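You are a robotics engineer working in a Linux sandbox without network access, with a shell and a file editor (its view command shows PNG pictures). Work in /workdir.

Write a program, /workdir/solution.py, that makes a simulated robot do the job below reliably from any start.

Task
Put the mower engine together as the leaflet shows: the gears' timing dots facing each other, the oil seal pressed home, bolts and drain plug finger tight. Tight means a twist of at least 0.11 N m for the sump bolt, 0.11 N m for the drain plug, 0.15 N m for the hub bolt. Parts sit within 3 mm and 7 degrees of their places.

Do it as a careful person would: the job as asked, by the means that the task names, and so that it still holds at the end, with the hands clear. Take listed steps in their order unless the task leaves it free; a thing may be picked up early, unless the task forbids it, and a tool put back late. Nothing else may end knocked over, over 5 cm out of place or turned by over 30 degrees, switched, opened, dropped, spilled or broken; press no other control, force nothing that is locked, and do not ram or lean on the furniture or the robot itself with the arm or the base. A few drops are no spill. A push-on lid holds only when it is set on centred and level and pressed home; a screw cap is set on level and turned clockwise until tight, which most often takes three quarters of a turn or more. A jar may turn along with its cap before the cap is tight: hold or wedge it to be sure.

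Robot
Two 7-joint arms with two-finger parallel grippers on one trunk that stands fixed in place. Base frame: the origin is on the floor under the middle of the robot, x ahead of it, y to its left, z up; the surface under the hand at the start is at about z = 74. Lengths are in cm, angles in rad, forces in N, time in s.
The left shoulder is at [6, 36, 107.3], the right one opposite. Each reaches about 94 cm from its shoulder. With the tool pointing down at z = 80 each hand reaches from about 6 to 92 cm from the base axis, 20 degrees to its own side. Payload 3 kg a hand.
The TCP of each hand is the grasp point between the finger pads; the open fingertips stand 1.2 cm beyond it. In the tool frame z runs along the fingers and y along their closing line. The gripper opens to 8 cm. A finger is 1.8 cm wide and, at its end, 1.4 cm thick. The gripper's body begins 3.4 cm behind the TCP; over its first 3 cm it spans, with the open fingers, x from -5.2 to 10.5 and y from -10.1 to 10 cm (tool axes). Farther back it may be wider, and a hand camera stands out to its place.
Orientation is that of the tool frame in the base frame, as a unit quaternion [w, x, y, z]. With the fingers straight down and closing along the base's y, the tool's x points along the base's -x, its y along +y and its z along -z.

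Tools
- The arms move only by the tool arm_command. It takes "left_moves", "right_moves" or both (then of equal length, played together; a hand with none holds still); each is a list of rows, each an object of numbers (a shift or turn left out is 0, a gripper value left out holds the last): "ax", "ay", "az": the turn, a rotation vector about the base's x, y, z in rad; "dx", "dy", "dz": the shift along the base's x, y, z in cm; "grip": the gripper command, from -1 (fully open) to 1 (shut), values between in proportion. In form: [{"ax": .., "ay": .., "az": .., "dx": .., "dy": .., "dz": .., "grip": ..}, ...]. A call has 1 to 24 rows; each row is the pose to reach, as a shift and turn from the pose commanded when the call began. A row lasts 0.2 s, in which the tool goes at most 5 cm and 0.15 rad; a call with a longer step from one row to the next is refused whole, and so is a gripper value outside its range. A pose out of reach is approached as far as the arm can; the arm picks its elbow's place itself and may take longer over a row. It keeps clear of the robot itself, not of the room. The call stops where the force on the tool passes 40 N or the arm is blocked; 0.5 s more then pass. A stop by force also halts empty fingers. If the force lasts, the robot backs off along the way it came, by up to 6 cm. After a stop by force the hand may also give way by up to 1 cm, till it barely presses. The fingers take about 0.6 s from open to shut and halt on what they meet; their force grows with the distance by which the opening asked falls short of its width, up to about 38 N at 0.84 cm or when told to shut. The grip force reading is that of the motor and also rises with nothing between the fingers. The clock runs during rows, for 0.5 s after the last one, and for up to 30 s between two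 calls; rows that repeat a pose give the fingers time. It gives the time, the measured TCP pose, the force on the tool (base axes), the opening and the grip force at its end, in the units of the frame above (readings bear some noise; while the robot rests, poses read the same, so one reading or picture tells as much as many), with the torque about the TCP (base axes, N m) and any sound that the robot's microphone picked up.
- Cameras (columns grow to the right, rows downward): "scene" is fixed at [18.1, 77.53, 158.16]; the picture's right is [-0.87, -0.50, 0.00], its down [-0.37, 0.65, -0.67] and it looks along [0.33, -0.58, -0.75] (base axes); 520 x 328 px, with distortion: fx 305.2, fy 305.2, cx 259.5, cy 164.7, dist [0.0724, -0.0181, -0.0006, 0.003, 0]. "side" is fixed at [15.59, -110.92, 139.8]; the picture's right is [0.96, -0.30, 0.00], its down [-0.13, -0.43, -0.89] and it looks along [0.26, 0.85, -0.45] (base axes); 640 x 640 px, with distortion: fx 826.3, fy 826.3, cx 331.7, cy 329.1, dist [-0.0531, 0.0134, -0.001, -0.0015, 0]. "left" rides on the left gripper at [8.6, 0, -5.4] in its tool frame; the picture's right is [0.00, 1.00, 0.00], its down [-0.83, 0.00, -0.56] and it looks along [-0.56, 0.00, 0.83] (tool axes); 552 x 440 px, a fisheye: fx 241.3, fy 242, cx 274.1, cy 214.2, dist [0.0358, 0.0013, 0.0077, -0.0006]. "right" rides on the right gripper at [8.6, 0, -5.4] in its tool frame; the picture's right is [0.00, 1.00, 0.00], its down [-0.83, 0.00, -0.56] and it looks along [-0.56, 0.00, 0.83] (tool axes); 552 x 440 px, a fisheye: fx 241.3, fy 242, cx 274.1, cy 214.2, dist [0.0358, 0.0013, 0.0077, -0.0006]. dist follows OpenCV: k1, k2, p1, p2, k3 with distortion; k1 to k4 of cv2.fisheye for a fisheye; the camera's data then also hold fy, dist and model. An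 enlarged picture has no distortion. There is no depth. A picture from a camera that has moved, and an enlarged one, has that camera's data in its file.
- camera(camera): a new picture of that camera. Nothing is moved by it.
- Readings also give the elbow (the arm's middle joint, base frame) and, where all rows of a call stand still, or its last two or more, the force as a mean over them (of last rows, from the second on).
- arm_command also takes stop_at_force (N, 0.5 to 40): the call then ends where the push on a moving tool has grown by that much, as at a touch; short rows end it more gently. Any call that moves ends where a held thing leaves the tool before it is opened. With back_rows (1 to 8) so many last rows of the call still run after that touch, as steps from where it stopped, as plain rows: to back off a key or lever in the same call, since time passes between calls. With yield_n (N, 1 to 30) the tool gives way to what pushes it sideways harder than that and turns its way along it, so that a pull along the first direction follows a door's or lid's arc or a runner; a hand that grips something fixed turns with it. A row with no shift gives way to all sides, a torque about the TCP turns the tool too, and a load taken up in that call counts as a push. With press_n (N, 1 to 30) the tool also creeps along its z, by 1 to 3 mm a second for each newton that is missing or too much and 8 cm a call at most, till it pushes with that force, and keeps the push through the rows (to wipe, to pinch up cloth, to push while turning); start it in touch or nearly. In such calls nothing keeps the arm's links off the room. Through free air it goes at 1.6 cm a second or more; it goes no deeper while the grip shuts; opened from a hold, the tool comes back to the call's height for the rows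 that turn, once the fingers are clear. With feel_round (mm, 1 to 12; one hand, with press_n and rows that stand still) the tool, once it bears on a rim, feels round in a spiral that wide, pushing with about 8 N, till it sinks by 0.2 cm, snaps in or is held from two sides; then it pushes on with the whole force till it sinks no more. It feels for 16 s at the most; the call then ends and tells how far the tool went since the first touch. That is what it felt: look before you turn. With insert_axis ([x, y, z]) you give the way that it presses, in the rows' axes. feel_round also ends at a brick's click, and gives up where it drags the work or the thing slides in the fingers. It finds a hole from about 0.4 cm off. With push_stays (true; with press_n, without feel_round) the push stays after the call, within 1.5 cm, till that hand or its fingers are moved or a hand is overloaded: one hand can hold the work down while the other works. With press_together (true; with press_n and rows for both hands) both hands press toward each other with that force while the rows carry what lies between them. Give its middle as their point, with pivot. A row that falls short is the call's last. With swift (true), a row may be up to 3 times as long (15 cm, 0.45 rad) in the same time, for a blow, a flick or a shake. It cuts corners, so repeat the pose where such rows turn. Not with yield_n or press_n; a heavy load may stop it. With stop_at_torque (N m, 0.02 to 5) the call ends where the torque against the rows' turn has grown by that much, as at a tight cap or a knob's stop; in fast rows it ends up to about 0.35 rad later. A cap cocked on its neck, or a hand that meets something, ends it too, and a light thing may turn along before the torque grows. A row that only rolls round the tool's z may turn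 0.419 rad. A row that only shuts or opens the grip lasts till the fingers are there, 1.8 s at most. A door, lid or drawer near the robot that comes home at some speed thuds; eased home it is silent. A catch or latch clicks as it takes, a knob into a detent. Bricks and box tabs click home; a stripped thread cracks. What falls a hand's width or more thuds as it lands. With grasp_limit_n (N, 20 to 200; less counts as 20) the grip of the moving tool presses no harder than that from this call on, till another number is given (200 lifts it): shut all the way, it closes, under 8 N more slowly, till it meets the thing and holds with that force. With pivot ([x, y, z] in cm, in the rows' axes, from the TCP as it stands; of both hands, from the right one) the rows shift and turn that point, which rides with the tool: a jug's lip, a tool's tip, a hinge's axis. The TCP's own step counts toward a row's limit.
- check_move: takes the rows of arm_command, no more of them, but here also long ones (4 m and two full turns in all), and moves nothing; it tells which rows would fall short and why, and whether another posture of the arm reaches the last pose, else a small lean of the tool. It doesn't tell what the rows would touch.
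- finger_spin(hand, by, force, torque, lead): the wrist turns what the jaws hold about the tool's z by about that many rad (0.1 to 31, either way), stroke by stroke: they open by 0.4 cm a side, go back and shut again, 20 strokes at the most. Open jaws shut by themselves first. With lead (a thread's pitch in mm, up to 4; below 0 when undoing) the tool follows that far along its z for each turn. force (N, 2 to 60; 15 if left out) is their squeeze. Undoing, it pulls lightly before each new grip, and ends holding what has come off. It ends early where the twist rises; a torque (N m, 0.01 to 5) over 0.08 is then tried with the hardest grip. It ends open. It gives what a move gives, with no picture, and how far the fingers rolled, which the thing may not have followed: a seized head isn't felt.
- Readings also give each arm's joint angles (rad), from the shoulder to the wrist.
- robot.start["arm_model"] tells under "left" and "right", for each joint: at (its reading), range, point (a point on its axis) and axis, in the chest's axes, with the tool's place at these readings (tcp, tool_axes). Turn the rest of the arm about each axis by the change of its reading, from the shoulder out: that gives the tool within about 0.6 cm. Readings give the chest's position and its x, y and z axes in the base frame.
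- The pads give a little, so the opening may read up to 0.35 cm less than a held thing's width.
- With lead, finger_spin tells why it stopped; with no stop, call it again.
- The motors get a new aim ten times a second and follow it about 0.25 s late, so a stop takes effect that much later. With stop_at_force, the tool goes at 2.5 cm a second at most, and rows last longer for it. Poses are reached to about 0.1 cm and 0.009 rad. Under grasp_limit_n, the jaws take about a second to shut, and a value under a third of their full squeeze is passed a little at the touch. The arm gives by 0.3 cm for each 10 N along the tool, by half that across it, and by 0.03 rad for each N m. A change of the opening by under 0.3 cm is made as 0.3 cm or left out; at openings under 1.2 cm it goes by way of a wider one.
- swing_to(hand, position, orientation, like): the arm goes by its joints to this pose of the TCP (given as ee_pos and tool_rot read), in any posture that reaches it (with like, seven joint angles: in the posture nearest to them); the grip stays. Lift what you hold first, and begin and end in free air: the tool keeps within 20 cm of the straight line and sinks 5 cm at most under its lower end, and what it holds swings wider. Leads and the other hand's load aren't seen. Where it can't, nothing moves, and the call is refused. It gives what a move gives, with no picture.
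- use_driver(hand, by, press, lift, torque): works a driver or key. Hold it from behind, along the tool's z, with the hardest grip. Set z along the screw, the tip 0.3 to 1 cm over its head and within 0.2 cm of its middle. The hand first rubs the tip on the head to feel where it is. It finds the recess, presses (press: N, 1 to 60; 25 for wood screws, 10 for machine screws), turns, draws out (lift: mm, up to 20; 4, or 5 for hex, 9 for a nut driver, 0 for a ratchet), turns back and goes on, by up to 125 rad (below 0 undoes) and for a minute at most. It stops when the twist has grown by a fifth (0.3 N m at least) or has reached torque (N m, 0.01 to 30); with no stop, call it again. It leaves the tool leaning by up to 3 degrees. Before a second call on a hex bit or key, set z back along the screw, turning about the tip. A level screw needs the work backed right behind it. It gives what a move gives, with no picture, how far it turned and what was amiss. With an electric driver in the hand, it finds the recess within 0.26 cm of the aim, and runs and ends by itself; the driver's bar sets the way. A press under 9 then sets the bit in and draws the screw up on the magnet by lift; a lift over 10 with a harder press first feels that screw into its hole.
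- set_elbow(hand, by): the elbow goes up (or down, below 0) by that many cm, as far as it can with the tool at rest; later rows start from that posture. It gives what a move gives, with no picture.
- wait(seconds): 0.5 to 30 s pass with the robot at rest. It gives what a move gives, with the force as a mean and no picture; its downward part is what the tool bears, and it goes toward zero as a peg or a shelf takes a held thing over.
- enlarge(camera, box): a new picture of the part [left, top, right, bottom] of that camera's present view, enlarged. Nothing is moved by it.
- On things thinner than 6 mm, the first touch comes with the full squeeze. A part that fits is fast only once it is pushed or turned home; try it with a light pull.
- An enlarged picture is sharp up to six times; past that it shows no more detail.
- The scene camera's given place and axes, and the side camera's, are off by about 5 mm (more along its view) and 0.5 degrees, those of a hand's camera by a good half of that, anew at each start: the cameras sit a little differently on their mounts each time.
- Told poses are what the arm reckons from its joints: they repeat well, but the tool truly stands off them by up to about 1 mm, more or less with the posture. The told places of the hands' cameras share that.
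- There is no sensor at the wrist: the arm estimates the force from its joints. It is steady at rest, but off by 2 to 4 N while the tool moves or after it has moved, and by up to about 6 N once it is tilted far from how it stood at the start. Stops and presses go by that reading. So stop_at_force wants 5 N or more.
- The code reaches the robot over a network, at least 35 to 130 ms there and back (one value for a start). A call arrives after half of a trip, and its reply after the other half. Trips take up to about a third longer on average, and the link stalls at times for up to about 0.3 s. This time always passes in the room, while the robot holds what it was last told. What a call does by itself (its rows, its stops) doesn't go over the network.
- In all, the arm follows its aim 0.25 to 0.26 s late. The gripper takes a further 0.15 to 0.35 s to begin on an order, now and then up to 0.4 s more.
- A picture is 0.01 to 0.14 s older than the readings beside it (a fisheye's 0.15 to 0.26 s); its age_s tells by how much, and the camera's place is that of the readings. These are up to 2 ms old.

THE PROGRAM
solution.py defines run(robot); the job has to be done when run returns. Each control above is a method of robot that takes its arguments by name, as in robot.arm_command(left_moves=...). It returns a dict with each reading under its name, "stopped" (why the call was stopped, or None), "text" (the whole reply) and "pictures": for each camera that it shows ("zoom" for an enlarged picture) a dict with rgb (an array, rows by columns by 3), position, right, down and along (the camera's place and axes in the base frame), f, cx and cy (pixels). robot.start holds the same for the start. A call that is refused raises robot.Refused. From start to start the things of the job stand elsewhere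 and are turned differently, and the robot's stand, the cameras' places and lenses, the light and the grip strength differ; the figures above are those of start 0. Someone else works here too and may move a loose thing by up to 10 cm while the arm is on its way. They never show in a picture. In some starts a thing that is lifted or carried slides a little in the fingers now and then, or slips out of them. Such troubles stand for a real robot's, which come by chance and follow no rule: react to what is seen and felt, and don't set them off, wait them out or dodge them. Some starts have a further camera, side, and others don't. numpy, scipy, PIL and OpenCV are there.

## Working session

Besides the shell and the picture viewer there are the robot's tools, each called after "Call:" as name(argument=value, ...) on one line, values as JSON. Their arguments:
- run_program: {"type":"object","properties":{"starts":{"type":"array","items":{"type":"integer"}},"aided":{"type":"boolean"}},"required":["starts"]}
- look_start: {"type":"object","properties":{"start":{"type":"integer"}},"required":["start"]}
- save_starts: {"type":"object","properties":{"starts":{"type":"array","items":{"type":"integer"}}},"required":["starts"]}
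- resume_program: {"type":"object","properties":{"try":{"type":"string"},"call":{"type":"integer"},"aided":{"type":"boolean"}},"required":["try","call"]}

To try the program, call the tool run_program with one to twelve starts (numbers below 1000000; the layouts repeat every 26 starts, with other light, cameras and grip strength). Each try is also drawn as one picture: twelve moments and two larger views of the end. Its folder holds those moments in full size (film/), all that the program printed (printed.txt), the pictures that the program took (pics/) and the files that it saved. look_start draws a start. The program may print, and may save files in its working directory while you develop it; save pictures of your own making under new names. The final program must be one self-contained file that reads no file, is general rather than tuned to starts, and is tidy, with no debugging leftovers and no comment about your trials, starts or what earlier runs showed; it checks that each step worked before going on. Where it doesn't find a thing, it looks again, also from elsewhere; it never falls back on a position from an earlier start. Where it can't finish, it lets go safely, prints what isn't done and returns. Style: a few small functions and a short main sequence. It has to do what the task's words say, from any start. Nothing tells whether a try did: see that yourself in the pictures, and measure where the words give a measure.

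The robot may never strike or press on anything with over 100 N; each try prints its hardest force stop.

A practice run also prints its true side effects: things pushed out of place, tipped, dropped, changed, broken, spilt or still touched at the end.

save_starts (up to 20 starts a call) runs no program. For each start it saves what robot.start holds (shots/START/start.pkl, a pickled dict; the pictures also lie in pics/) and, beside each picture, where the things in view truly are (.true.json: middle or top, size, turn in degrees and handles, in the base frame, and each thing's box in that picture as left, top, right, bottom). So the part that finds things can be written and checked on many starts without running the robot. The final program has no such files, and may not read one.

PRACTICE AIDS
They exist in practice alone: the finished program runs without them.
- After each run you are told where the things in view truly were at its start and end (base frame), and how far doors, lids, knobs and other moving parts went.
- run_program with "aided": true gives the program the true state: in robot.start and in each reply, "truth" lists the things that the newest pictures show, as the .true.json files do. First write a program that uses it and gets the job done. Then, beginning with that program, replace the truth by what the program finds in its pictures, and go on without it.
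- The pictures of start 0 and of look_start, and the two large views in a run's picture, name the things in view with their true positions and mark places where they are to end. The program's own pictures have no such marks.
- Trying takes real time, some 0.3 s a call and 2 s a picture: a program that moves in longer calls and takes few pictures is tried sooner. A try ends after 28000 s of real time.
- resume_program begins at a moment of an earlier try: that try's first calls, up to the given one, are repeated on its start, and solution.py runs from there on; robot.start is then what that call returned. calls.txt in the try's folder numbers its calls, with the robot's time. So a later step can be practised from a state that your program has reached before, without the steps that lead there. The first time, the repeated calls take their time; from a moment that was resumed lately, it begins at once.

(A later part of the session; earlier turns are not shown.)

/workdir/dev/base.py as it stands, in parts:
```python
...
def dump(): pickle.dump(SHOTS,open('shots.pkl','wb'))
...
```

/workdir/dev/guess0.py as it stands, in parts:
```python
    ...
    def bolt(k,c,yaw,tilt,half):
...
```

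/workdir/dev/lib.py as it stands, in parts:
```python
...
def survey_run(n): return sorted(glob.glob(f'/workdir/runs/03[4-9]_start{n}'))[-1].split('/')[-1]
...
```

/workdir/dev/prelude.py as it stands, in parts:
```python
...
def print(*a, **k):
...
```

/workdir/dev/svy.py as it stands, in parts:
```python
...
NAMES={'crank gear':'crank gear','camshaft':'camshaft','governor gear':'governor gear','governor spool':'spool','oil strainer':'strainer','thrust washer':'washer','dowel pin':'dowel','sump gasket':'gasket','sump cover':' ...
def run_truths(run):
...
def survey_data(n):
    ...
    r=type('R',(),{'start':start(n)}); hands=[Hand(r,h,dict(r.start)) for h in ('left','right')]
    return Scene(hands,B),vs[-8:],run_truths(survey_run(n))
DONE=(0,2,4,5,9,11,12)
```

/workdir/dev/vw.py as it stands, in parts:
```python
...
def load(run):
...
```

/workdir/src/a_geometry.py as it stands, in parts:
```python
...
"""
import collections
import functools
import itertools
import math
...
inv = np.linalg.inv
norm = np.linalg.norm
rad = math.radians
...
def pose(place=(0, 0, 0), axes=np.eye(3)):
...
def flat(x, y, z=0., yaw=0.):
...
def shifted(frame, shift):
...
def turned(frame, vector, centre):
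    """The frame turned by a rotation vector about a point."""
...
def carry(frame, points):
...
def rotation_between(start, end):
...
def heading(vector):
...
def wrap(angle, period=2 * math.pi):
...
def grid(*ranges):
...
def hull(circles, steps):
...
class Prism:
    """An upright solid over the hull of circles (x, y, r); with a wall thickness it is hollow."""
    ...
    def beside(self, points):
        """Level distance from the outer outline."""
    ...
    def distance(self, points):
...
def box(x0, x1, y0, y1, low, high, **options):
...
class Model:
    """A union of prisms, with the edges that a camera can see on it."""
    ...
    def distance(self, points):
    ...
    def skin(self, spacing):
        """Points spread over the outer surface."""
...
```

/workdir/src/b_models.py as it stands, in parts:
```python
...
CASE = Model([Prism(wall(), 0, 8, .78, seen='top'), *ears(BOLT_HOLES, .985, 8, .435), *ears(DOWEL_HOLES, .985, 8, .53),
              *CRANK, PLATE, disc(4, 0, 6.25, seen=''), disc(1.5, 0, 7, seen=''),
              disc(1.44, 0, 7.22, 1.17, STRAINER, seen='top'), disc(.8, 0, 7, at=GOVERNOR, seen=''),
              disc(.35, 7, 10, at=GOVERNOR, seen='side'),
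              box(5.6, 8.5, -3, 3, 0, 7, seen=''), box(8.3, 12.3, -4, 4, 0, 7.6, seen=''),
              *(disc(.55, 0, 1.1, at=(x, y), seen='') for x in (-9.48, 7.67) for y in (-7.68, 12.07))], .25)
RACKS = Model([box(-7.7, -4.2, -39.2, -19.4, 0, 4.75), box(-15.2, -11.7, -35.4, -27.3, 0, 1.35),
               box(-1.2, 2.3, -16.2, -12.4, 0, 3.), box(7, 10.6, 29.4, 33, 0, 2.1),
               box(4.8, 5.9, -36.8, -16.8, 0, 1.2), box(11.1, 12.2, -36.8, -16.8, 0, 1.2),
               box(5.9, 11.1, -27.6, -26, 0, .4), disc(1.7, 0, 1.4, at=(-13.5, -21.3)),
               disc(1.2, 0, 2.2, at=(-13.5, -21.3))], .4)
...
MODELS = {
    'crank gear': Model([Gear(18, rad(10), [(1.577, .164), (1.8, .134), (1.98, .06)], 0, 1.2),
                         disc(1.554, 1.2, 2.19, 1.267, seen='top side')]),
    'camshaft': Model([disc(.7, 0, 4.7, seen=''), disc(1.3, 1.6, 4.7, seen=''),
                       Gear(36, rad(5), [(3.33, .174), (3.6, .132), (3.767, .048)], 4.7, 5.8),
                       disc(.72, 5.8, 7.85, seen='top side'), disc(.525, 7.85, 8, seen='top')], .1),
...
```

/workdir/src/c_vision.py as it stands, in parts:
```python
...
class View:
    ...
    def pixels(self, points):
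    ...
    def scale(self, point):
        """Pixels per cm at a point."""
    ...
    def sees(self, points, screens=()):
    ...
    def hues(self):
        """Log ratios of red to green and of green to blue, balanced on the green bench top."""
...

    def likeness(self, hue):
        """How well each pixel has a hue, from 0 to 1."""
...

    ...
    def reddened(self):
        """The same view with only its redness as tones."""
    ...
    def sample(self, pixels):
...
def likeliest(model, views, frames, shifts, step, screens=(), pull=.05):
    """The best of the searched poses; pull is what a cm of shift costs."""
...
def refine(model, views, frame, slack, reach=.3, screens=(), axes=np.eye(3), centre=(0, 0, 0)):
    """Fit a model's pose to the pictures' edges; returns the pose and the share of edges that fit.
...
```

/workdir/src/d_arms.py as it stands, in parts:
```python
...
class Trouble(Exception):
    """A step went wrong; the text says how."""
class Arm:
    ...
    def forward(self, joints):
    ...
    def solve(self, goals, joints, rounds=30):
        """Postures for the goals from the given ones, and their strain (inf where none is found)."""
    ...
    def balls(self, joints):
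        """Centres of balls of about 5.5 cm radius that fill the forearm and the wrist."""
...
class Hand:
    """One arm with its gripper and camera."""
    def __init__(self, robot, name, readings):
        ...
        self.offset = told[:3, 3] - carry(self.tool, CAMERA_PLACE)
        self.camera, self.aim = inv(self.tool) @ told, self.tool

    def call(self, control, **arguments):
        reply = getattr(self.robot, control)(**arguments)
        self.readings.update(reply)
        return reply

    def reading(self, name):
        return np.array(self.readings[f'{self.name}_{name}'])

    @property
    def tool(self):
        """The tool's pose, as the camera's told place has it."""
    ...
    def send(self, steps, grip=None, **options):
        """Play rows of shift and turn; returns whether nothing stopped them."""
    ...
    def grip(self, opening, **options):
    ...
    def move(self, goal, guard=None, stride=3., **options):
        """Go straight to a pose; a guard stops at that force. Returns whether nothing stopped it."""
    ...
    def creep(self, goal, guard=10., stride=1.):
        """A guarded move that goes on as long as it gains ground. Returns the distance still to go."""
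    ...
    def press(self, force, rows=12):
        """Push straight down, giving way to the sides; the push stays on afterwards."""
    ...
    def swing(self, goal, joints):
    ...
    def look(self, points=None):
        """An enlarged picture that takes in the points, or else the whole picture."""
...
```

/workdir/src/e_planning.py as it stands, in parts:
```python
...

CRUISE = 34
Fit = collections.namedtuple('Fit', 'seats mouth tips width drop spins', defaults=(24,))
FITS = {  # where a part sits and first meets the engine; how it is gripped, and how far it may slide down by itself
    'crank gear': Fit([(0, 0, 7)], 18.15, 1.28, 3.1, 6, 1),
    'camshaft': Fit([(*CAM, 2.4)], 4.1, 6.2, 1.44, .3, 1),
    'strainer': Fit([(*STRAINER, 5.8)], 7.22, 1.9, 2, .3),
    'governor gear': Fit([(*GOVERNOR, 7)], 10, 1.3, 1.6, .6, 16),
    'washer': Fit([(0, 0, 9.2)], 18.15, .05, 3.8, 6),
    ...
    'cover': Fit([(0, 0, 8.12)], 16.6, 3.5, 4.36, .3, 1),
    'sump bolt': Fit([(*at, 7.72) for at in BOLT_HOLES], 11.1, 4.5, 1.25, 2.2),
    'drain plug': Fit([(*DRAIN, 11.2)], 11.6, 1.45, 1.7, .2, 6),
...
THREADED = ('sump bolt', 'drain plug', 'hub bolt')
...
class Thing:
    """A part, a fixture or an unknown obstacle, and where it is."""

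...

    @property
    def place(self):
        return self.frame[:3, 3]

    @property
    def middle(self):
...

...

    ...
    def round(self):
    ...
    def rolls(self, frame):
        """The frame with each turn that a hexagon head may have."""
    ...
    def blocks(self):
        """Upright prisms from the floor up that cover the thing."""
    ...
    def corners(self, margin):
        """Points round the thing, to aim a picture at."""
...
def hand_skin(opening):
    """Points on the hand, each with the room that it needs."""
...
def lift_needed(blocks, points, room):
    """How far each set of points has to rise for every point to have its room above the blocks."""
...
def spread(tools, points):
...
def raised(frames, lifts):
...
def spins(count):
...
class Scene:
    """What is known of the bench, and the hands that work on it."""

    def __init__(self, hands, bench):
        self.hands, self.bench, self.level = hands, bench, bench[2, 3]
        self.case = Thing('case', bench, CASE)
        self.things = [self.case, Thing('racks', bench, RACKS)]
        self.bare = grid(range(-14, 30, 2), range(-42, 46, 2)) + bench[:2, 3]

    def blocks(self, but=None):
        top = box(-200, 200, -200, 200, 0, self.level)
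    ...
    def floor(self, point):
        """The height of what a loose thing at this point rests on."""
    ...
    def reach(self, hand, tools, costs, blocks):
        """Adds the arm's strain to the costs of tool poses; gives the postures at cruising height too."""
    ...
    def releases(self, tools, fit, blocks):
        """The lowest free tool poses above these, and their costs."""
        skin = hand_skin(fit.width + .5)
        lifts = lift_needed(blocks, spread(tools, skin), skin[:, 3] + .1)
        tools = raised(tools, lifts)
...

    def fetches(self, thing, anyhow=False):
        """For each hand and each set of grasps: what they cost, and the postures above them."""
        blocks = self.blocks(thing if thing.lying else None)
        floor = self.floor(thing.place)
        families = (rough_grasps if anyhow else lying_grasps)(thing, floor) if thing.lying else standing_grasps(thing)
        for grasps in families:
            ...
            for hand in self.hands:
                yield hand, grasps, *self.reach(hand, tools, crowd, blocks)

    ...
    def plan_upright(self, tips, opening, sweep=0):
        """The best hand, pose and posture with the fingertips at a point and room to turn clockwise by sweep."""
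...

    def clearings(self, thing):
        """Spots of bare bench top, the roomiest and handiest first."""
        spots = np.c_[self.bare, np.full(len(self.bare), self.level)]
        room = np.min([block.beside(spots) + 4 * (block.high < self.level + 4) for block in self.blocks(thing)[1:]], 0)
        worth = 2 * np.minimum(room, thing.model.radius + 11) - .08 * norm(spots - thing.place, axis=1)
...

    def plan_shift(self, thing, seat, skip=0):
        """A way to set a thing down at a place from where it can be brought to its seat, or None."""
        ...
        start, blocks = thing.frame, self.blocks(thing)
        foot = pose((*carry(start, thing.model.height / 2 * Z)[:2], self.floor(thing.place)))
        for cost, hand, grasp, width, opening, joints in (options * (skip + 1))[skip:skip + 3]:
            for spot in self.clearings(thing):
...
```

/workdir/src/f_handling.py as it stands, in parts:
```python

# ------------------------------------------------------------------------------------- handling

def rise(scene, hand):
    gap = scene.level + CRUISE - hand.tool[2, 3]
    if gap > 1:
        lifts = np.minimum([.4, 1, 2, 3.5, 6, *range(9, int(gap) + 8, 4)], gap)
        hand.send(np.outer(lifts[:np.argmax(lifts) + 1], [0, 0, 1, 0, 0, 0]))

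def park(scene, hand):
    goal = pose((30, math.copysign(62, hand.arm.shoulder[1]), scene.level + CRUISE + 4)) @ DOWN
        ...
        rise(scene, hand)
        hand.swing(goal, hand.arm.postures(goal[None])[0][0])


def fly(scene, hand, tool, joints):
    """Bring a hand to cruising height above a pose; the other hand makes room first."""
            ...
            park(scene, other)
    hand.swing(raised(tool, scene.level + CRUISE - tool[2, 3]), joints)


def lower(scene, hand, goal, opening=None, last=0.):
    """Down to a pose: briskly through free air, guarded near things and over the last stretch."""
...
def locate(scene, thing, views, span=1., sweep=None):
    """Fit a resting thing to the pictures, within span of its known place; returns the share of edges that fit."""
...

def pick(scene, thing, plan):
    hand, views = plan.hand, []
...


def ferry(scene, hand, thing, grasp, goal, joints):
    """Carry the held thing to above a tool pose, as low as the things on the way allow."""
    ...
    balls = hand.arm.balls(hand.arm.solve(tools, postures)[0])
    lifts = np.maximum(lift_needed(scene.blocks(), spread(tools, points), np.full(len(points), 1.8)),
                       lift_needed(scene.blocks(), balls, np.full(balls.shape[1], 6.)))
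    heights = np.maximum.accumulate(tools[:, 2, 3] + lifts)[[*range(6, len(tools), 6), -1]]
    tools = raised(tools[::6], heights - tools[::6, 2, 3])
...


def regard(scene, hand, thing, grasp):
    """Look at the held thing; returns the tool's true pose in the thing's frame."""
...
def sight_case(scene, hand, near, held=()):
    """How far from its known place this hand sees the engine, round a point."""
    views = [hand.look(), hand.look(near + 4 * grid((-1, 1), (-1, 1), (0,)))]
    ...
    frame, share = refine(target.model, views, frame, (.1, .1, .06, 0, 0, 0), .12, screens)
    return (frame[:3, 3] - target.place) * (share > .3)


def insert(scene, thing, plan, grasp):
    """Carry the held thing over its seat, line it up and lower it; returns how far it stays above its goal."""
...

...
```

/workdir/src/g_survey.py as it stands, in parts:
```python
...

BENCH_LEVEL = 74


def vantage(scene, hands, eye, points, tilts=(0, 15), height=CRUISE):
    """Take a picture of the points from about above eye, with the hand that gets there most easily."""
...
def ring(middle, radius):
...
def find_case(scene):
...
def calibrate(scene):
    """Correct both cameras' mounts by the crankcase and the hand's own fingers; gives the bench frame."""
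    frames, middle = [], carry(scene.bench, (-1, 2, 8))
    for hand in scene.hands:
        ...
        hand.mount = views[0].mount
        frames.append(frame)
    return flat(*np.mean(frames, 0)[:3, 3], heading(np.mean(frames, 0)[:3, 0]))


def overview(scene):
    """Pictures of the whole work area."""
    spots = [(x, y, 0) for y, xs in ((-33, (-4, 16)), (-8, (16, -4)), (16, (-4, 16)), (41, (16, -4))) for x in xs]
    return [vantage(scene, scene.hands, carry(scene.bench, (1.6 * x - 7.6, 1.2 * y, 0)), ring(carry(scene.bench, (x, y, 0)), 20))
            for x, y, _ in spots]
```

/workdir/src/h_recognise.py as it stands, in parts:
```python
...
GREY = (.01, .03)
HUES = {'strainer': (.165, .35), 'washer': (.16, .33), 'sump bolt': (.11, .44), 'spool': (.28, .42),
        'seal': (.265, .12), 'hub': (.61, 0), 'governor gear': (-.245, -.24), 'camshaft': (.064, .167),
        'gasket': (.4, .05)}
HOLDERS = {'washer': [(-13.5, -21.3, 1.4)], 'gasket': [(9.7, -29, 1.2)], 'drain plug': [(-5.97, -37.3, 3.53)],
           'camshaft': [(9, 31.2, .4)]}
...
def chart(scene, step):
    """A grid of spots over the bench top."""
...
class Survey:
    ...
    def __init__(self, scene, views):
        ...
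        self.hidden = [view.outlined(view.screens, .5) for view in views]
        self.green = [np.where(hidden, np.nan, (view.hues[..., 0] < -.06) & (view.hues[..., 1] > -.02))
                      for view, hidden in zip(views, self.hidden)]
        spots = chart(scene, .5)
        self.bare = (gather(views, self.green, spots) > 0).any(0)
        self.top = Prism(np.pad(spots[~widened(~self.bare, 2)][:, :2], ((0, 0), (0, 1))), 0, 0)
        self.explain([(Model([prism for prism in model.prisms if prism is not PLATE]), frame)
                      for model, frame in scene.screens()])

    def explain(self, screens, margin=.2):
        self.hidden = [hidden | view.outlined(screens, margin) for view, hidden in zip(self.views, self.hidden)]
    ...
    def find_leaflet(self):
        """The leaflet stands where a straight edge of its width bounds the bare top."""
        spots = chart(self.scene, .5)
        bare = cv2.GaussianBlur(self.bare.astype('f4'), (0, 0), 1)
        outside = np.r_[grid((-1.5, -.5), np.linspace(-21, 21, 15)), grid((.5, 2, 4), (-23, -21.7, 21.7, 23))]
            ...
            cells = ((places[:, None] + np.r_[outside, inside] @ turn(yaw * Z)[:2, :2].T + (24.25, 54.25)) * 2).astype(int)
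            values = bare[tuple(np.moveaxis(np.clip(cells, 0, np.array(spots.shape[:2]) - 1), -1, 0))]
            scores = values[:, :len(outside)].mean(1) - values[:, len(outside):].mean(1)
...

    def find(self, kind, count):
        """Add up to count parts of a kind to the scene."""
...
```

View /tmp/m.png

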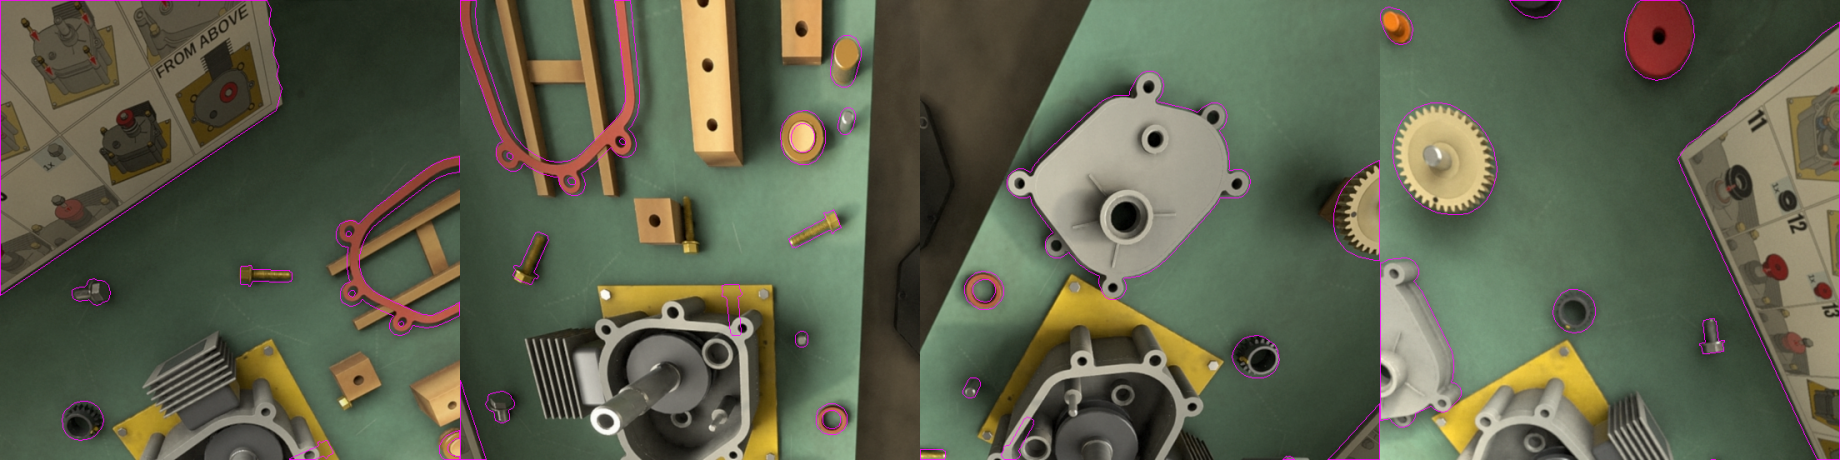

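```bash
cd /workdir && python3 - <<'E'
# ---------------- arms
p='src/d_arms.py'; s=open(p).read()
s=s.replace('''        self.camera, self.aim = inv(self.tool) @ told, self.tool

    def call(self, control, **arguments):
        reply = getattr(self.robot, control)(**arguments)
        self.readings.update(reply)
        return reply
''','''        self.camera, self.aim = inv(self.tool) @ told, self.tool
        self.load, self.snaps = None, 0

    def call(self, control, **arguments):
        try:
            reply = getattr(self.robot, control)(**arguments)
        except self.robot.Refused as refusal:
            raise Trouble(f'{control} was refused: {refusal}') from refusal
        self.readings.update(reply)
        self.snaps += 'snap' in reply['text'].partition('heard')[2]
        return reply
''')
open(p,'w').write(s)

# ---------------- planning
p='src/e_planning.py'; s=open(p).read()
s=s.replace('''        self.bare = grid(range(-14, 30, 2), range(-42, 46, 2)) + bench[:2, 3]
''','''        self.bare, self.just_seen = None, False
        self.setbacks, self.chance = 0, np.random.default_rng(0)

    def loose(self, *kinds):
        return [thing for thing in self.things if thing.kind in (kinds or FITS) and not thing.seated]

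    def seats(self, kind):
        """The seats for a kind of part that are still empty."""
        seats = [self.bench @ flat(*at) for at in FITS[kind].seats]
        return [seat for seat in seats if not any(
            thing.kind == kind and thing.seated and norm((thing.frame - seat)[:2, 3]) < 1 for thing in self.things)]

    def whim(self, size=None):
        """Random costs that grow with the setbacks, so that a failed way isn't just tried again."""
        return max(0, self.setbacks - 1) * self.chance.random(size)
''')
s=s.replace('''        skin = hand_skin(fit.width + .5)
        lifts''','''        skin = hand_skin(fit.width + fit.play)
        lifts''')
s=s.replace("'seats mouth tips width drop spins', defaults=(24,))","'seats mouth tips width drop spins play', defaults=(24, .8))")
s=s.replace("11.1, 4.5, 1.25, 2.2),","11.1, 4.5, 1.25, 2.2, 24, 1.2),")
s=s.replace("yield hand, grasps, *self.reach(hand, tools, crowd, blocks)","yield hand, grasps, *self.reach(hand, tools, crowd + self.whim() + self.whim(len(tools)), blocks)")
s=s.replace("def plan_shift(self, thing, seat, skip=0):","def plan_shift(self, thing, seat):")
s=s.replace("in (options * (skip + 1))[skip:skip + 3]:","in options[:3]:")
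s=s.replace("foot = pose((*carry(start, thing.model.height / 2 * Z)[:2], self.floor(thing.place)))","foot = pose((*thing.middle[:2], self.floor(thing.middle) if thing.lying else thing.place[2]))")
s=s.replace('''    def clearings(self, thing):
        """Spots of bare bench top, the roomiest and handiest first."""
        spots = np.c_[self.bare, np.full(len(self.bare), self.level)]
''','''    def clearings(self, thing):
        """Spots of bare bench top, the roomiest and handiest first."""
        spots = self.bare
''')
s=s.replace("floor = self.floor(thing.place)\n        families","floor = self.floor(thing.middle)\n        families")
open(p,'w').write(s)

# ---------------- handling: keep the motions, move the steps to a later section
p='src/f_handling.py'; s=open(p).read()
s=s.replace('''    hand.swing(raised(tool, scene.level + CRUISE - tool[2, 3]), joints)
''','''    cruise(scene, hand, raised(tool, scene.level + CRUISE - tool[2, 3]), joints)
''')
s=s.replace('''        hand.swing(goal, hand.arm.postures(goal[None])[0][0])
''','''        cruise(scene, hand, goal, hand.arm.postures(goal[None])[0][0])
''')
s=s.replace('''def park(scene, hand):''','''def cruise(scene, hand, goal, joints):
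    """Swing to a pose high above the bench; in stages, if the arm can't do it at once."""
    try:
        arrived = hand.swing(goal, joints)
    except Trouble:
        postures = np.linspace(hand.reading('joint angles'), joints, 5)[1:]
        tools = hand.arm.forward(postures)[0]
        tools[:, 2, 3], tools[-1] = np.maximum(tools[:, 2, 3], scene.level + CRUISE), goal
        arrived = all(map(hand.swing, tools, hand.arm.solve(tools, postures)[0]))
    if not arrived:
        raise Trouble('the arm was stopped on its way')


def park(scene, hand):''')
a=s.index("def pick(scene, thing, plan):"); b=s.index("def ferry(")
s=s[:a]+'''def read_dot(scene, thing, views):
    """Turn a gear's frame by whole teeth to where its timing dot shows; returns whether that is clear."""
    dot, weights = DOTS[thing.kind]
    frames = thing.frame @ spins(next(prism.count for prism in thing.model.prisms if isinstance(prism, Gear)))
    points, contrast = spread(frames, dot + grid(*[(-.07, .07)] * 2, [0])), 0
    for view in views:
        seen = view.sees(points.mean(1) + .1 * Z, scene.screens())
        tone = view.sample(view.pixels(points)).mean(1) @ weights
        steps = [np.where(seen & np.roll(seen, k), tone - np.roll(tone, k), np.nan) for k in (-2, -1, 1, 2)]
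        contrast += abs(np.ma.median(np.ma.masked_invalid(steps), axis=0).filled(0)) * view.scale(thing.place)
    second, best = np.argsort(contrast)[-2:]
    clear = contrast[best] > 1.6 * contrast[second]
    thing.frame = frames[best * clear]
    return clear


'''+s[b:]
s=s.replace('''# ------------------------------------------------------------------------------------- handling

''','''# ------------------------------------------------------------------------------------- handling

DOTS = {'crank gear': (np.array([0, 1.75, 1.2]), (0, 1, -1)), 'camshaft': (np.array([0, -3.05, 5.8]), (1, 1, 1))}


''')
s=s.replace('''    lifts = np.maximum(lift_needed(scene.blocks(), spread(tools, points), np.full(len(points), 1.8)),
                       lift_needed(scene.blocks(), balls, np.full(balls.shape[1], 6.)))
''','''    blocks = [box(-200, 200, -200, 200, 0, scene.level + 4), *scene.blocks()]
    lifts = np.maximum(lift_needed(blocks, spread(tools, points), np.full(len(points), 1.8)),
                       lift_needed(blocks, balls, np.full(balls.shape[1], 6.)))
''')
s=s.replace('''    return (frame[:3, 3] - target.place) * (share > .3)
''','''    return (frame[:3, 3] - target.place) * (share > .3), views
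''')
s=s[:s.index("def insert(")].rstrip()+'\n'
s=s.replace('''"""How far from its known place this hand sees the engine, round a point."""''','''"""How far from its known place this hand sees the engine round a point, and the pictures."""''')
open(p,'w').write(s)

# ---------------- survey
p='src/g_survey.py'; s=open(p).read()
s=s.replace('''    """Correct both cameras' mounts by the crankcase and the hand's own fingers; gives the bench frame."""
    frames, middle = [], carry(scene.bench, (-1, 2, 8))''','''    """Correct the cameras' mounts by the crankcase and the fingers; gives the bench frame and the pictures."""
    frames, pictures, middle = [], [], carry(scene.bench, (-1, 2, 8))''')
s=s.replace('''        frames.append(frame)
    return flat(*np.mean(frames, 0)[:3, 3], heading(np.mean(frames, 0)[:3, 0]))''','''        frames.append(frame)
        pictures += views
    return flat(*np.mean(frames, 0)[:3, 3], heading(np.mean(frames, 0)[:3, 0])), pictures''')
a=s.index("def overview(scene):")
s=s[:a]+'''def overview(scene):
    """Pictures of the whole work area; after setbacks they are taken from other places."""
    spots = [(x, y, 0) for y, xs in ((-33, (-4, 16)), (-8, (16, -4)), (16, (-4, 16)), (41, (16, -4))) for x in xs]
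    eyes = np.array(spots) * (1.6, 1.2, 0) - (7.6, 0, 0) + np.clip(4 * (scene.whim((8, 3)) - scene.whim((8, 3))), -9, 9)
    return [vantage(scene, scene.hands, eye, ring(spot, 20))
            for eye, spot in zip(carry(scene.bench, eyes), carry(scene.bench, spots))]
'''
open(p,'w').write(s)

# ---------------- recognition
p='src/h_recognise.py'; s=open(p).read()
s=s.replace('''        self.green = [np.where(hidden, np.nan, (view.hues[..., 0] < -.06) & (view.hues[..., 1] > -.02))
                      for view, hidden in zip(views, self.hidden)]
        spots = chart(scene, .5)
        self.bare = (gather(views, self.green, spots) > 0).any(0)
        self.top = Prism(np.pad(spots[~widened(~self.bare, 2)][:, :2], ((0, 0), (0, 1))), 0, 0)
''','''        self.spots = chart(scene, .5)
        self.bare = (gather(views, self.masked([view.green for view in views]), self.spots) > 0).any(0)
        self.top = Prism(self.spots[~widened(~self.bare, 2)] * (1, 1, 0), 0, 0)
''')
s=s.replace('''    def explain(self, screens, margin=.2):''','''    def masked(self, images):
        return [np.where(hidden, np.nan, image) for hidden, image in zip(self.hidden, images)]

    def explain(self, screens, margin=.2):''')
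s=s.replace('''        spots = chart(self.scene, .5)
        bare = cv2''','''        bare = cv2''').replace("np.array(spots.shape[:2]) - 1","np.array(bare.shape) - 1")
a=s.index("    def find(self, kind, count):")
s=s[:a]+'''    def confirm(self, thing):
        """Take a close look at a doubtful sighting."""
        view = vantage(self.scene, self.scene.hands, thing.middle, thing.corners(2.5), (0, 15, -15), 27)
        locate(self.scene, thing, [view], 1., math.pi if thing.lying else .2)
        share = locate(self.scene, thing, [view], .3)
        tint = gather([view], [view.likeness(HUES.get(thing.kind, GREY))], flesh(thing.model, thing.frame))
        return share > .55 and average(tint, None) > .25 and not self.buried(thing)

    def buried(self, thing):
        points = carry(thing.frame, thing.model.skin(.5))
        return np.mean(np.any([model.distance(carry(inv(frame), points)) < -.25 for model, frame in self.scene.screens()], 0)) > .1

    def find(self, kind, former):
        """Add the missing parts of a kind to the scene; they may be in a holder or where they were before."""
        scene, options = self.scene, []
        tints = [view.likeness(HUES.get(kind, GREY)) for view in self.views]
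        fresh = self.masked(tints)
        known = former + [scene.bench @ flat(*at) for at in HOLDERS.get(kind, [])]
        for k, frame in enumerate([*known, *self.sightings(kind, fresh)]):
            thing, new = Thing(kind, frame), k >= len(known)
            if views := self.near(thing.middle):
                share = locate(scene, thing, views, .6, .55 if kind == 'drain plug' else .2)
                tint = average(gather(self.views, fresh if new else tints, flesh(thing.model, thing.frame)), None, 16)
                options.append((share * tint ** .5 * (1 - (new and self.halo(thing, tints))), thing, new))
        self.log = sorted(options, key=lambda option: -option[0])
        doubted = []
        for score, thing, new in self.log:
            others = [other.middle for other in scene.loose(kind) + doubted if other.lying == thing.lying]
            wanted = len(scene.loose(kind)) < len(scene.seats(kind)) and len(doubted) < 5 and score > .2
            if wanted and not (new and self.buried(thing)) and all(norm(thing.middle - at) > 1.1 for at in others):
                if score > (.6 if new else .5) or self.confirm(thing):
                    self.add(thing)
                else:
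                    doubted.append(thing)

    def find_rest(self):
        """Whatever else stands on the bench becomes an obstacle, as high as the pictures allow."""
        scene, odd = self.scene, self.masked([~view.green for view in self.views])
        solid = np.array([average(gather(self.views, odd, self.spots + z * Z)) > .9 for z in np.arange(.3, 6, .5)])
        heights = .5 + .5 * np.cumprod(solid, 0).sum(0)
        taken = solid[0] & ~self.bare & (self.top.beside(self.spots) < 0) & (scene.floor(self.spots) == scene.level)
        taken = widened(~widened(~taken, 1), 1)
        tiles = cv2.connectedComponents(taken.astype('u1'))[1] + 1000 * (self.spots[..., :2] // 5 @ (1, 100))
        for tile in np.unique(tiles[taken]):
            cells = taken & (tiles == tile)
            outline = np.pad(hull(self.spots[cells] * (1, 1, 0), 4), ((0, 0), (0, 1)), constant_values=.4)
            scene.things.append(Thing('obstacle', pose(scene.level * Z), Model([Prism(outline, 0, heights[cells].max(), seen='')])))
        scene.bare = self.spots[::4, ::4][(self.bare & (self.top.beside(self.spots) < -6))[::4, ::4]]


def take_stock(scene, views=()):
    """Look over the whole bench, and note anew where all loose things are."""
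    views, former = [*views, *overview(scene)], scene.loose()
    scene.things = [thing for thing in scene.things if thing.seated or thing.kind in ('case', 'racks')]
    survey = Survey(scene, views)
    survey.find_leaflet()
    for kind in sorted(FITS, key=lambda kind: (kind in ('hub bolt', 'dowel'), -MODELS[kind].radius)):
        if scene.seats(kind):
            survey.find(kind, [thing.frame for thing in former if thing.kind == kind])
    for gear in scene.loose(*DOTS):
        read_dot(scene, gear, survey.near(gear.middle))
    survey.find_rest()
    scene.just_seen = True


def check_bench(scene, view):
    """Raise Trouble if the picture shows bare bench top where a loose part should be."""
    for thing in scene.loose():
        points = flesh(thing.model, thing.frame)
        if view.sees(points, scene.screens(thing)).mean() > .8 and average(gather([view], [view.green], points), None) > .85:
            raise Trouble(f'the {thing.kind} has been moved')
'''
open(p,'w').write(s)
p='src/c_vision.py'; s=open(p).read()
s=s.replace('''    def likeness(self, hue):''','''    @property
    def green(self):
        return (self.hues[..., 0] < -.06) & (self.hues[..., 1] > -.02)

    def likeness(self, hue):''')
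open(p,'w').write(s)
E
cat > src/i_steps.py <<'E'


# ---------------------------------------------------------------------------------------- steps

Thread = collections.namedtuple('Thread', 'home pitch')
THREADS = {'sump bolt': Thread(6.99, .125), 'drain plug': Thread(10.385, .15), 'hub bolt': Thread(16.5, .125)}
SEAL_SEAT, TWIST = 12.95, .25


def approach(scene, thing, plan):
    """Bring the open hand just above its grasp, looking on the way; returns whether the plan still holds."""
    hand, before, views = plan.hand, Thing(thing.kind, thing.frame), []
    fly(scene, hand, thing.frame @ plan.grasp, plan.fetch_joints)
    hand.grip(8)
    if not scene.just_seen:
        check_bench(scene, hand.look(ring(thing.place, 18)))
    for height, span in ((11, 1.2), (3.5, .3)):
        lower(scene, hand, raised(thing.frame @ plan.grasp, height))
        views.append(hand.look(thing.corners(span + .4)))
        if locate(scene, thing, views, span) < .4:
            raise Trouble(f'the {thing.kind} is not where it was')
        if thing.kind in DOTS and not read_dot(scene, thing, views) and height < 4:
            raise Trouble(f'the dot on the {thing.kind} does not show')
        if norm(rotation_between(before.frame, thing.frame)) > .12 or norm(thing.middle - before.middle) > .8:
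            return False
    return True


def pick(scene, thing, plan):
    """Grip a thing from just above; returns the tool's pose in the thing's frame."""
    hand, soft = plan.hand, thing.kind == 'seal'
    scene.just_seen = False
    hand.grip(plan.opening)
    if hand.creep(thing.frame @ plan.grasp, stride=.5) > .25:
        raise Trouble(f'the fingers did not get down round the {thing.kind}')
    hand.grip(2.1 if soft else 0, grasp_limit_n=20 if thing.kind == 'gasket' else 200)
    if hand.opening < .4 or plan.width and not plan.width - .45 - 2 * soft < hand.opening < plan.width + .35:
        hand.grip(plan.opening)
        raise Trouble(f'the fingers missed the {thing.kind}')
    scene.things.remove(thing)
    hand.load = thing, thing.frame, hand.tool, hand.reading('joint angles')
    return inv(thing.frame) @ hand.tool


def let_go(scene, hand, frame, opening):
    """Open the fingers and lift them clear of the thing, which should come to rest at frame."""
    thing, hand.load = hand.load[0], None
    thing.frame = frame
    scene.things.append(thing)
    hand.grip(opening)
    hand.move(raised(hand.tool, 2.5), stride=.5)


def set_down(scene, hand, frame, grasp, joints):
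    tool = frame @ grasp
    ferry(scene, hand, hand.load[0], grasp, raised(tool, 2), joints)
    lower(scene, hand, raised(tool, 2), last=3)
    hand.creep(raised(tool, .08), stride=.3)
    let_go(scene, hand, frame, hand.opening + 1.5)


def make_way(scene, things, seat):
    """Shift one of the things to a handier place, or else a neighbour that is in the way of it."""
    def hinders(other, thing):
        scene.things.remove(other)
        freed = any(np.isfinite(costs).any() for _, _, costs, _ in scene.fetches(thing, True))
        scene.things.append(other)
        return freed

    neighbours = sorted(((other, thing) for thing in things for other in scene.loose() if other is not thing),
                        key=lambda pair: norm(pair[0].middle - pair[1].middle) - pair[0].model.radius)
    for thing in itertools.chain(things, (other for other, thing in neighbours[:4] if hinders(other, thing))):
        if plan := scene.plan_shift(thing, seat if thing in things else scene.seats(thing.kind)[0]):
            if approach(scene, thing, plan):
                set_down(scene, plan.hand, plan.seat, pick(scene, thing, plan), plan.seat_joints)
            return
    raise Trouble(f'no hand gets at the {things[0].kind}')


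def fetch(scene, kind):
    """Take the handiest part of a kind; returns it with its plan and grasp."""
    for _ in range(10):
        things, seats = scene.loose(kind), scene.seats(kind)
        if not things:
            raise Trouble(f'the {kind} is not in sight')
        options = [(plan, thing) for thing in things for seat in seats if (plan := scene.plan(thing, seat))]
        if options:
            plan, thing = min(options, key=lambda option: option[0].cost)
            if approach(scene, thing, plan):
                return thing, plan, pick(scene, thing, plan)
        else:
            make_way(scene, things, seats[0])
    raise Trouble(f'the {kind} does not keep still')


def insert(scene, thing, plan, grasp):
    """Carry the held thing over its seat, line it up and lower it in."""
    hand, fit = plan.hand, FITS[thing.kind]
    depth = max(0, scene.level + fit.mouth - plan.seat[2, 3])
    goal = plan.seat @ grasp
    ferry(scene, hand, thing, grasp, raised(goal, depth + .8), plan.seat_joints)
    for nudge in .12 * np.array([0 * X, 0 * X, X, -X, Y, -Y]):
        lower(scene, hand, raised(goal, depth + .8), last=2)
        grasp = regard(scene, hand, thing, grasp)
        mouth = (*plan.seat[:2, 3], scene.level + min(fit.mouth, 11))
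        seat = turned(plan.seat, rotation_between(plan.seat, thing.frame)[2] * (fit.spins in (6, 24)) * Z, plan.seat[:3, 3])
        goal = shifted(seat, sight_case(scene, hand, mouth, [thing])[0] + nudge) @ grasp
        hand.move(raised(goal, depth + .4), stride=.5)
        left = hand.creep(goal, 10, .25)
        if thing.kind == 'dowel' and left < depth - .25:
            hand.press(30)
            hand.press(2, 5)
            return
        if left < max(.15, min(.5, depth - .5)):
            return
    raise Trouble(f'the {thing.kind} does not go in')


def gauge(scene, hand, thing, most=1.5):
    """Look how high a thing sits on the engine, up to most above its frame, and note it; returns the change."""
    offset, views = sight_case(scene, hand, thing.middle + thing.model.height / 4 * Z)
    views = [view.reddened() if thing.kind == 'gasket' else view for view in views[thing.model.radius < 3:]]
    screens, expected = scene.screens(thing), shifted(thing.frame, offset)
    shifts = grid(*[(-.08, 0, .08)] * 2, np.arange(-.8 if thing.kind in THREADED else -.2, most, .1))
    frame = likeliest(thing.model, views, thing.rolls(expected), shifts, .1, screens, .01)
    frame, share = refine(thing.model, views, frame, (.05, .05, .2, 0, 0, .1 * (not thing.round)), .15, screens)
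    if share < .35:
        raise Trouble(f'the {thing.kind} is not seen in its place')
    change = frame[2, 3] - expected[2, 3]
    thing.frame = shifted(pose(thing.place, frame[:3, :3]), change * Z)
    return change


def push(scene, thing, opening):
    """Press on a thing from above with the fingertips, harder and harder till it snaps in."""
    hand, tool, joints = scene.plan_upright(thing.place + (thing.model.height + 1.2) * Z, opening + .3)
    fly(scene, hand, tool, joints)
    lower(scene, hand, raised(tool, 3.5), opening + 2)
    tool, snaps = shifted(tool, sight_case(scene, hand, thing.place)[0]), hand.snaps
    hand.grip(opening)
    hand.creep(raised(tool, -1.6), 10, .25)
    for extra in (0, .3, .6):
        if hand.snaps == snaps:
            hand.send(np.zeros((10, 6)), press_n=30)
            hand.send(np.outer([.25, .5, .75, 1, 1, 1], [0, 0, -extra, 0, 0, 0]))
    hand.send(np.zeros((5, 6)), press_n=2)
    hand.move(raised(hand.tool, 5), stride=.7)
    hand.grip(6)
    return hand, hand.snaps > snaps


def install(scene, kind):
    """Put one part of a kind in its place, and see that it sits there."""
    fit = FITS[kind]
    thing, plan, grasp = fetch(scene, kind)
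    insert(scene, thing, plan, grasp)
    hand, seat = plan.hand, min(scene.seats(kind), key=lambda seat: norm((seat - plan.seat)[:3, 3]))
    seat = raised(seat, scene.level + SEAL_SEAT - seat[2, 3]) if kind == 'seal' else seat
    drop = plan.seat[2, 3] - seat[2, 3]
    let_go(scene, hand, seat, fit.width + fit.play)
    above = gauge(scene, hand, thing, drop + 1.5)
    if kind == 'dowel' and above > .15:
        above += gauge(scene, push(scene, thing, 0)[0], thing)
    if above > (.6 if kind == 'seal' or kind in THREADED else .25):
        raise Trouble(f'the {kind} sits {above:.1f} cm too high')
    if kind in DOTS:
        views = [hand.look(thing.corners(.5))]
        if not read_dot(scene, thing, views) or abs(rotation_between(seat, thing.frame)[2]) > .09:
            raise Trouble(f'the dot on the {kind} does not face the other gear')
    thing.frame, thing.seated = thing.frame if kind in THREADED else seat, True


def press_seal(scene, seal):
    if not push(scene, seal, 2.65)[1]:
        raise Trouble('the seal does not snap in')


def tighten(scene, bolt):
    """Run a bolt in by its head, stroke by stroke, till it is down and withstands the twist."""
    fit, thread = FITS[bolt.kind], THREADS[bolt.kind]
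    home = scene.level + thread.home
    hand, tool, joints, sweep = scene.plan_turning(bolt.place + fit.tips * Z, fit.width + 1.1)
    fly(scene, hand, tool, joints)
    lower(scene, hand, raised(tool, 2.5), fit.width + 1.2)
    tool = shifted(tool, sight_case(scene, hand, bolt.place + 3 * Z)[0])
    hand.creep(tool, stride=.5)
    grasp, sink, stops = inv(pose(bolt.place)) @ tool, thread.pitch * sweep / (2 * math.pi), 0
    for stroke in range(1, int((bolt.place[2] - home + .4) * 1.6 / sink)):
        stopped = hand.stroke(pose(bolt.place) @ grasp, fit.width + 1, sweep, TWIST)
        stops = stops + 1 if stopped else 0
        bolt.frame = raised(bolt.frame, max(home - bolt.place[2], -sink * (not stopped)))
        if stops == 3 or stroke % 8 == 0:
            hand.grip(fit.width + 1.2)
            hand.move(raised(hand.tool, 2), stride=.7)
            gauge(scene, hand, bolt, .8)
            if stops == 3 and bolt.place[2] < home + .2:
                return
            stops, bolt.frame = 0, raised(bolt.frame, max(0, home - bolt.place[2]))
            hand.creep(raised(hand.tool, (pose(bolt.place) @ grasp)[2, 3] - hand.tool[2, 3]), stride=.5)
    raise Trouble(f'the {bolt.kind} does not get tight')


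def withdraw(scene):
    """Put back whatever is held, and lift the hands clear."""
    for hand in scene.hands:
        if hand.load:
            thing, frame, tool, joints = hand.load
            if hand.opening > .4:
                set_down(scene, hand, frame, inv(frame) @ tool, joints)
            else:
                let_go(scene, hand, frame, hand.opening)
        elif hand.reading('grasp_force') > 8:
            hand.grip(hand.opening + 1.2)
        rise(scene, hand)


def persist(step, scene, *arguments):
    """Do a step; after trouble, look over the bench afresh and try again."""
    for scene.setbacks in range(7):
        try:
            if scene.setbacks:
                withdraw(scene)
                take_stock(scene)
            return step(scene, *arguments)
        except Trouble as trouble:
            print(f'Trouble: {trouble}.')
            reason = trouble
    raise reason
E
cat > src/z_main.py <<'E'


# ----------------------------------------------------------------------------------------- main

def set_up(scene):
    """Find the engine, correct the cameras by it and find the parts."""
    scene.place_engine(find_case(scene))
    bench, views = calibrate(scene)
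    scene.place_engine(bench)
    take_stock(scene, views)


def assemble(scene, kind):
    while scene.seats(kind):
        persist(install, scene, kind)
    for seat in FITS[kind].seats if kind in THREADED or kind == 'seal' else ():
        thing = min((thing for thing in scene.things if thing.kind == kind),
                    key=lambda thing: norm(thing.place - carry(scene.bench, seat)))
        persist(tighten if kind in THREADED else press_seal, scene, thing)


def run(robot):
    readings = dict(robot.start)
    scene, to_do = Scene([Hand(robot, name, readings) for name in ('left', 'right')]), list(FITS)
    try:
        persist(set_up, scene)
        while to_do:
            assemble(scene, to_do[0])
            to_do.pop(0)
        print('Done: the engine is together.')
    except Trouble as trouble:
        print(f'Not done: {", ".join(to_do)} ({trouble}).')
    withdraw(scene)
E
python3 - <<'E'
p='/workdir/src/e_planning.py'; s=open(p).read()
s=s.replace('''    def __init__(self, hands, bench):
        self.hands, self.bench, self.level = hands, bench, bench[2, 3]
        self.case = Thing('case', bench, CASE)
        self.things = [self.case, Thing('racks', bench, RACKS)]
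        self.bare, self.just_seen = None, False
        self.setbacks, self.chance = 0, np.random.default_rng(0)
''','''    def __init__(self, hands):
        self.hands, self.things, self.level = hands, [], BENCH_LEVEL
        self.bench = self.case = self.bare = None
        self.just_seen, self.setbacks, self.chance = False, 0, np.random.default_rng(0)

    def place_engine(self, bench):
        self.bench, self.level, self.case = bench, bench[2, 3], Thing('case', bench, CASE)
        self.things = [self.case, Thing('racks', bench, RACKS)]
''')
s=s.replace("CRUISE = 34\n","BENCH_LEVEL, CRUISE = 74, 34\n")
s=s.replace('''    def clearings(self, thing):''','''    def plan_turning(self, tips, opening):
        """As plan_upright, with the widest stroke that there is room for."""
        for sweep in np.radians([120, 100, 80, 60, 40]):
            with contextlib.suppress(Trouble):
                return *self.plan_upright(tips, opening, sweep - rad(10)), sweep
        raise Trouble('no hand has room to turn')

    def clearings(self, thing):''')
open(p,'w').write(s)
p='/workdir/src/g_survey.py'; s=open(p).read()
s=s.replace("BENCH_LEVEL = 74\n\n\n","")
open(p,'w').write(s)
p='/workdir/src/a_geometry.py'; s=open(p).read()
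s=s.replace("import collections\n","import collections\nimport contextlib\n")
open(p,'w').write(s)
p='/workdir/src/i_steps.py'; s=open(p).read()
s=s.replace('''                withdraw(scene)
                take_stock(scene)
''','''                withdraw(scene)
            if scene.setbacks and scene.bare is not None:
                take_stock(scene)
''')
open(p,'w').write(s)
p='/workdir/dev/svy.py'; s=open(p).read()
s=s.replace("    return Scene(hands,B),vs[-8:],run_truths(survey_run(n))","""    sc=Scene(hands); sc.place_engine(B); sc.cal=[v for v in vs[2:11] if 'model' not in v.lens and v.tool[2,3]<104]
    return sc,vs[-8:],run_truths(survey_run(n))""")
open(p,'w').write(s)
E
cat > /tmp/b.py <<'E'
import svy,lib
from svy import *
def confirm(self,thing):
    if thing.kind in ('hub bolt','drain plug') or thing.kind=='sump bolt': ok=not self.buried(thing)
    else: ok=any(NAMES.get(t['name'])==thing.kind and norm((thing.middle-t['centre'])[:2])<(3.5 if thing.model.radius>5 else .8) for t in T)
    out.append(f'?{thing.kind[:6]}{int(ok)}'); return ok
Survey.confirm=confirm
for n in map(int,sys.argv[1:]):
    t0=time.time(); sc,vs,T=survey_data(n); out=[]; lib.overview=lambda s:vs
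    take_stock(sc,sc.cal)
    for k in FITS:
        c=len(FITS[k].seats); tr=[t for t in T if NAMES.get(t['name'])==k]; got=sc.loose(k)
        miss=sum(min([norm((th.middle-t['centre'])[:2]) for th in got] or [9])>(3.3 if k in('cover','gasket') else .6) for t in tr)
        if miss or len(got)<c: out.append('MISS '+k)
        elif k in DOTS or k=='cover': out.append(f'{k[:3]} {np.degrees(wrap(heading(got[0].frame[:3,0])-rad(tr[0]["yaw"]+90))):.0f}')
    print(n,f'{time.time()-t0:.0f}s',' '.join(out),'obst',[(np.round(t.model.prisms[0].middle-sc.bench[:2,3]).astype(int).tolist(),float(t.model.height)) for t in sc.things if t.kind=='obstacle' and t.model.prisms[0].middle[1]-sc.bench[1,3]<57],flush=True)
    pickle.dump(([(t.kind,t.frame,None if t.kind in MODELS else t.model.prisms) for t in sc.things[2:]],sc.bare),open(f'/tmp/things{n}.pkl','wb'))
E
export OMP_NUM_THREADS=1 OPENBLAS_NUM_THREADS=1; (dev/r /tmp/b.py 2 4 11 5 & dev/r /tmp/b.py 0 9 12; wait)
```

```text
2 154s ?camsha1 ?hub1 ?seal1 ?sump b1 ?sump b1 ?sump b1 ?sump b1 ?hub bo1 ?dowel1 ?dowel1 cra 0 cam 1 cov 0 obst []
0 154s ?strain1 ?spool1 ?sump b1 ?hub bo1 ?dowel1 ?dowel1 cra 1 cam 0 cov -0 obst []
9 133s ?camsha1 ?sump b1 ?hub bo1 ?dowel1 ?dowel1 cra -50 cam 0 cov 0 obst []
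4 150s ?sump b1 ?hub bo1 ?dowel1 ?dowel1 cra -0 cam 0 cov -1 obst []
12 133s ?hub1 ?spool1 ?sump b1 ?sump b1 ?sump b1 ?hub bo1 ?dowel1 cra -0 cam 0 cov 0 obst []
11 144s ?strain0 ?strain1 ?sump b1 ?sump b1 ?sump b1 ?hub bo1 cra -0 cam -0 cov 0 obst []
Still running in the background as job /tmp/bash_jobs.1000/499ded1e40f3 (pid 7239).
```

```bash
cd /workdir && kill -- -$(cat /tmp/bash_jobs.1000/499ded1e40f3/pid) 2>/dev/null; export OMP_NUM_THREADS=1 OPENBLAS_NUM_THREADS=1; timeout 400 dev/r -m cProfile -s tottime /tmp/b.py 9 2>&1 | grep -v "^$" | head -24 | cut -c1-150
```

```text
9 155s ?camsha1 ?sump b1 ?hub bo1 ?dowel1 ?dowel1 cra -50 cam 0 cov 0 obst []
         86183892 function calls (86169002 primitive calls) in 155.303 seconds
   Ordered by: internal time
   ncalls  tottime  percall  cumtime  percall filename:lineno(function)
  2417181   33.137    0.000   33.137    0.000 {method 'reduce' of 'numpy.ufunc' objects}
   771575   29.621    0.000   87.830    0.000 a_geometry.py:115(hides)
  2513352   23.032    0.000   34.244    0.000 _index_tricks_impl.py:344(__getitem__)
    89449   10.839    0.000   13.865    0.000 c_vision.py:22(pixels)
      369    6.749    0.018   71.454    0.194 c_vision.py:132(search)
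      483    3.726    0.008   17.018    0.035 h_recognise.py:21(gather)
    27613    3.717    0.000   13.324    0.000 c_vision.py:37(covers)
 10312060    3.639    0.000    3.639    0.000 {built-in method numpy.array}
   341013    2.800    0.000    7.111    0.000 a_geometry.py:102(beside)
 17544746    2.535    0.000    2.535    0.000 {built-in method builtins.isinstance}
   346036    2.404    0.000    2.691    0.000 shape_base.py:380(stack)
 11852395    1.863    0.000    1.863    0.000 {method 'append' of 'list' objects}
   375923    1.843    0.000    5.635    0.000 _linalg.py:2623(norm)
   311413    1.541    0.000    1.593    0.000 a_geometry.py:48(carry)
  4323465    1.396    0.000    2.023    0.000 fromnumeric.py:3523(ndim)
      240    1.086    0.005    2.589    0.011 c_vision.py:62(likeness)
   120748    1.080    0.000    2.281    0.000 _linalg.py:557(inv)
    10729    1.021    0.000   87.027    0.008 c_vision.py:40(sees)
    10717    0.951    0.000   11.738    0.001 a_geometry.py:199(edges)
   116844    0.919    0.000   89.797    0.001 a_geometry.py:184(hides)
```

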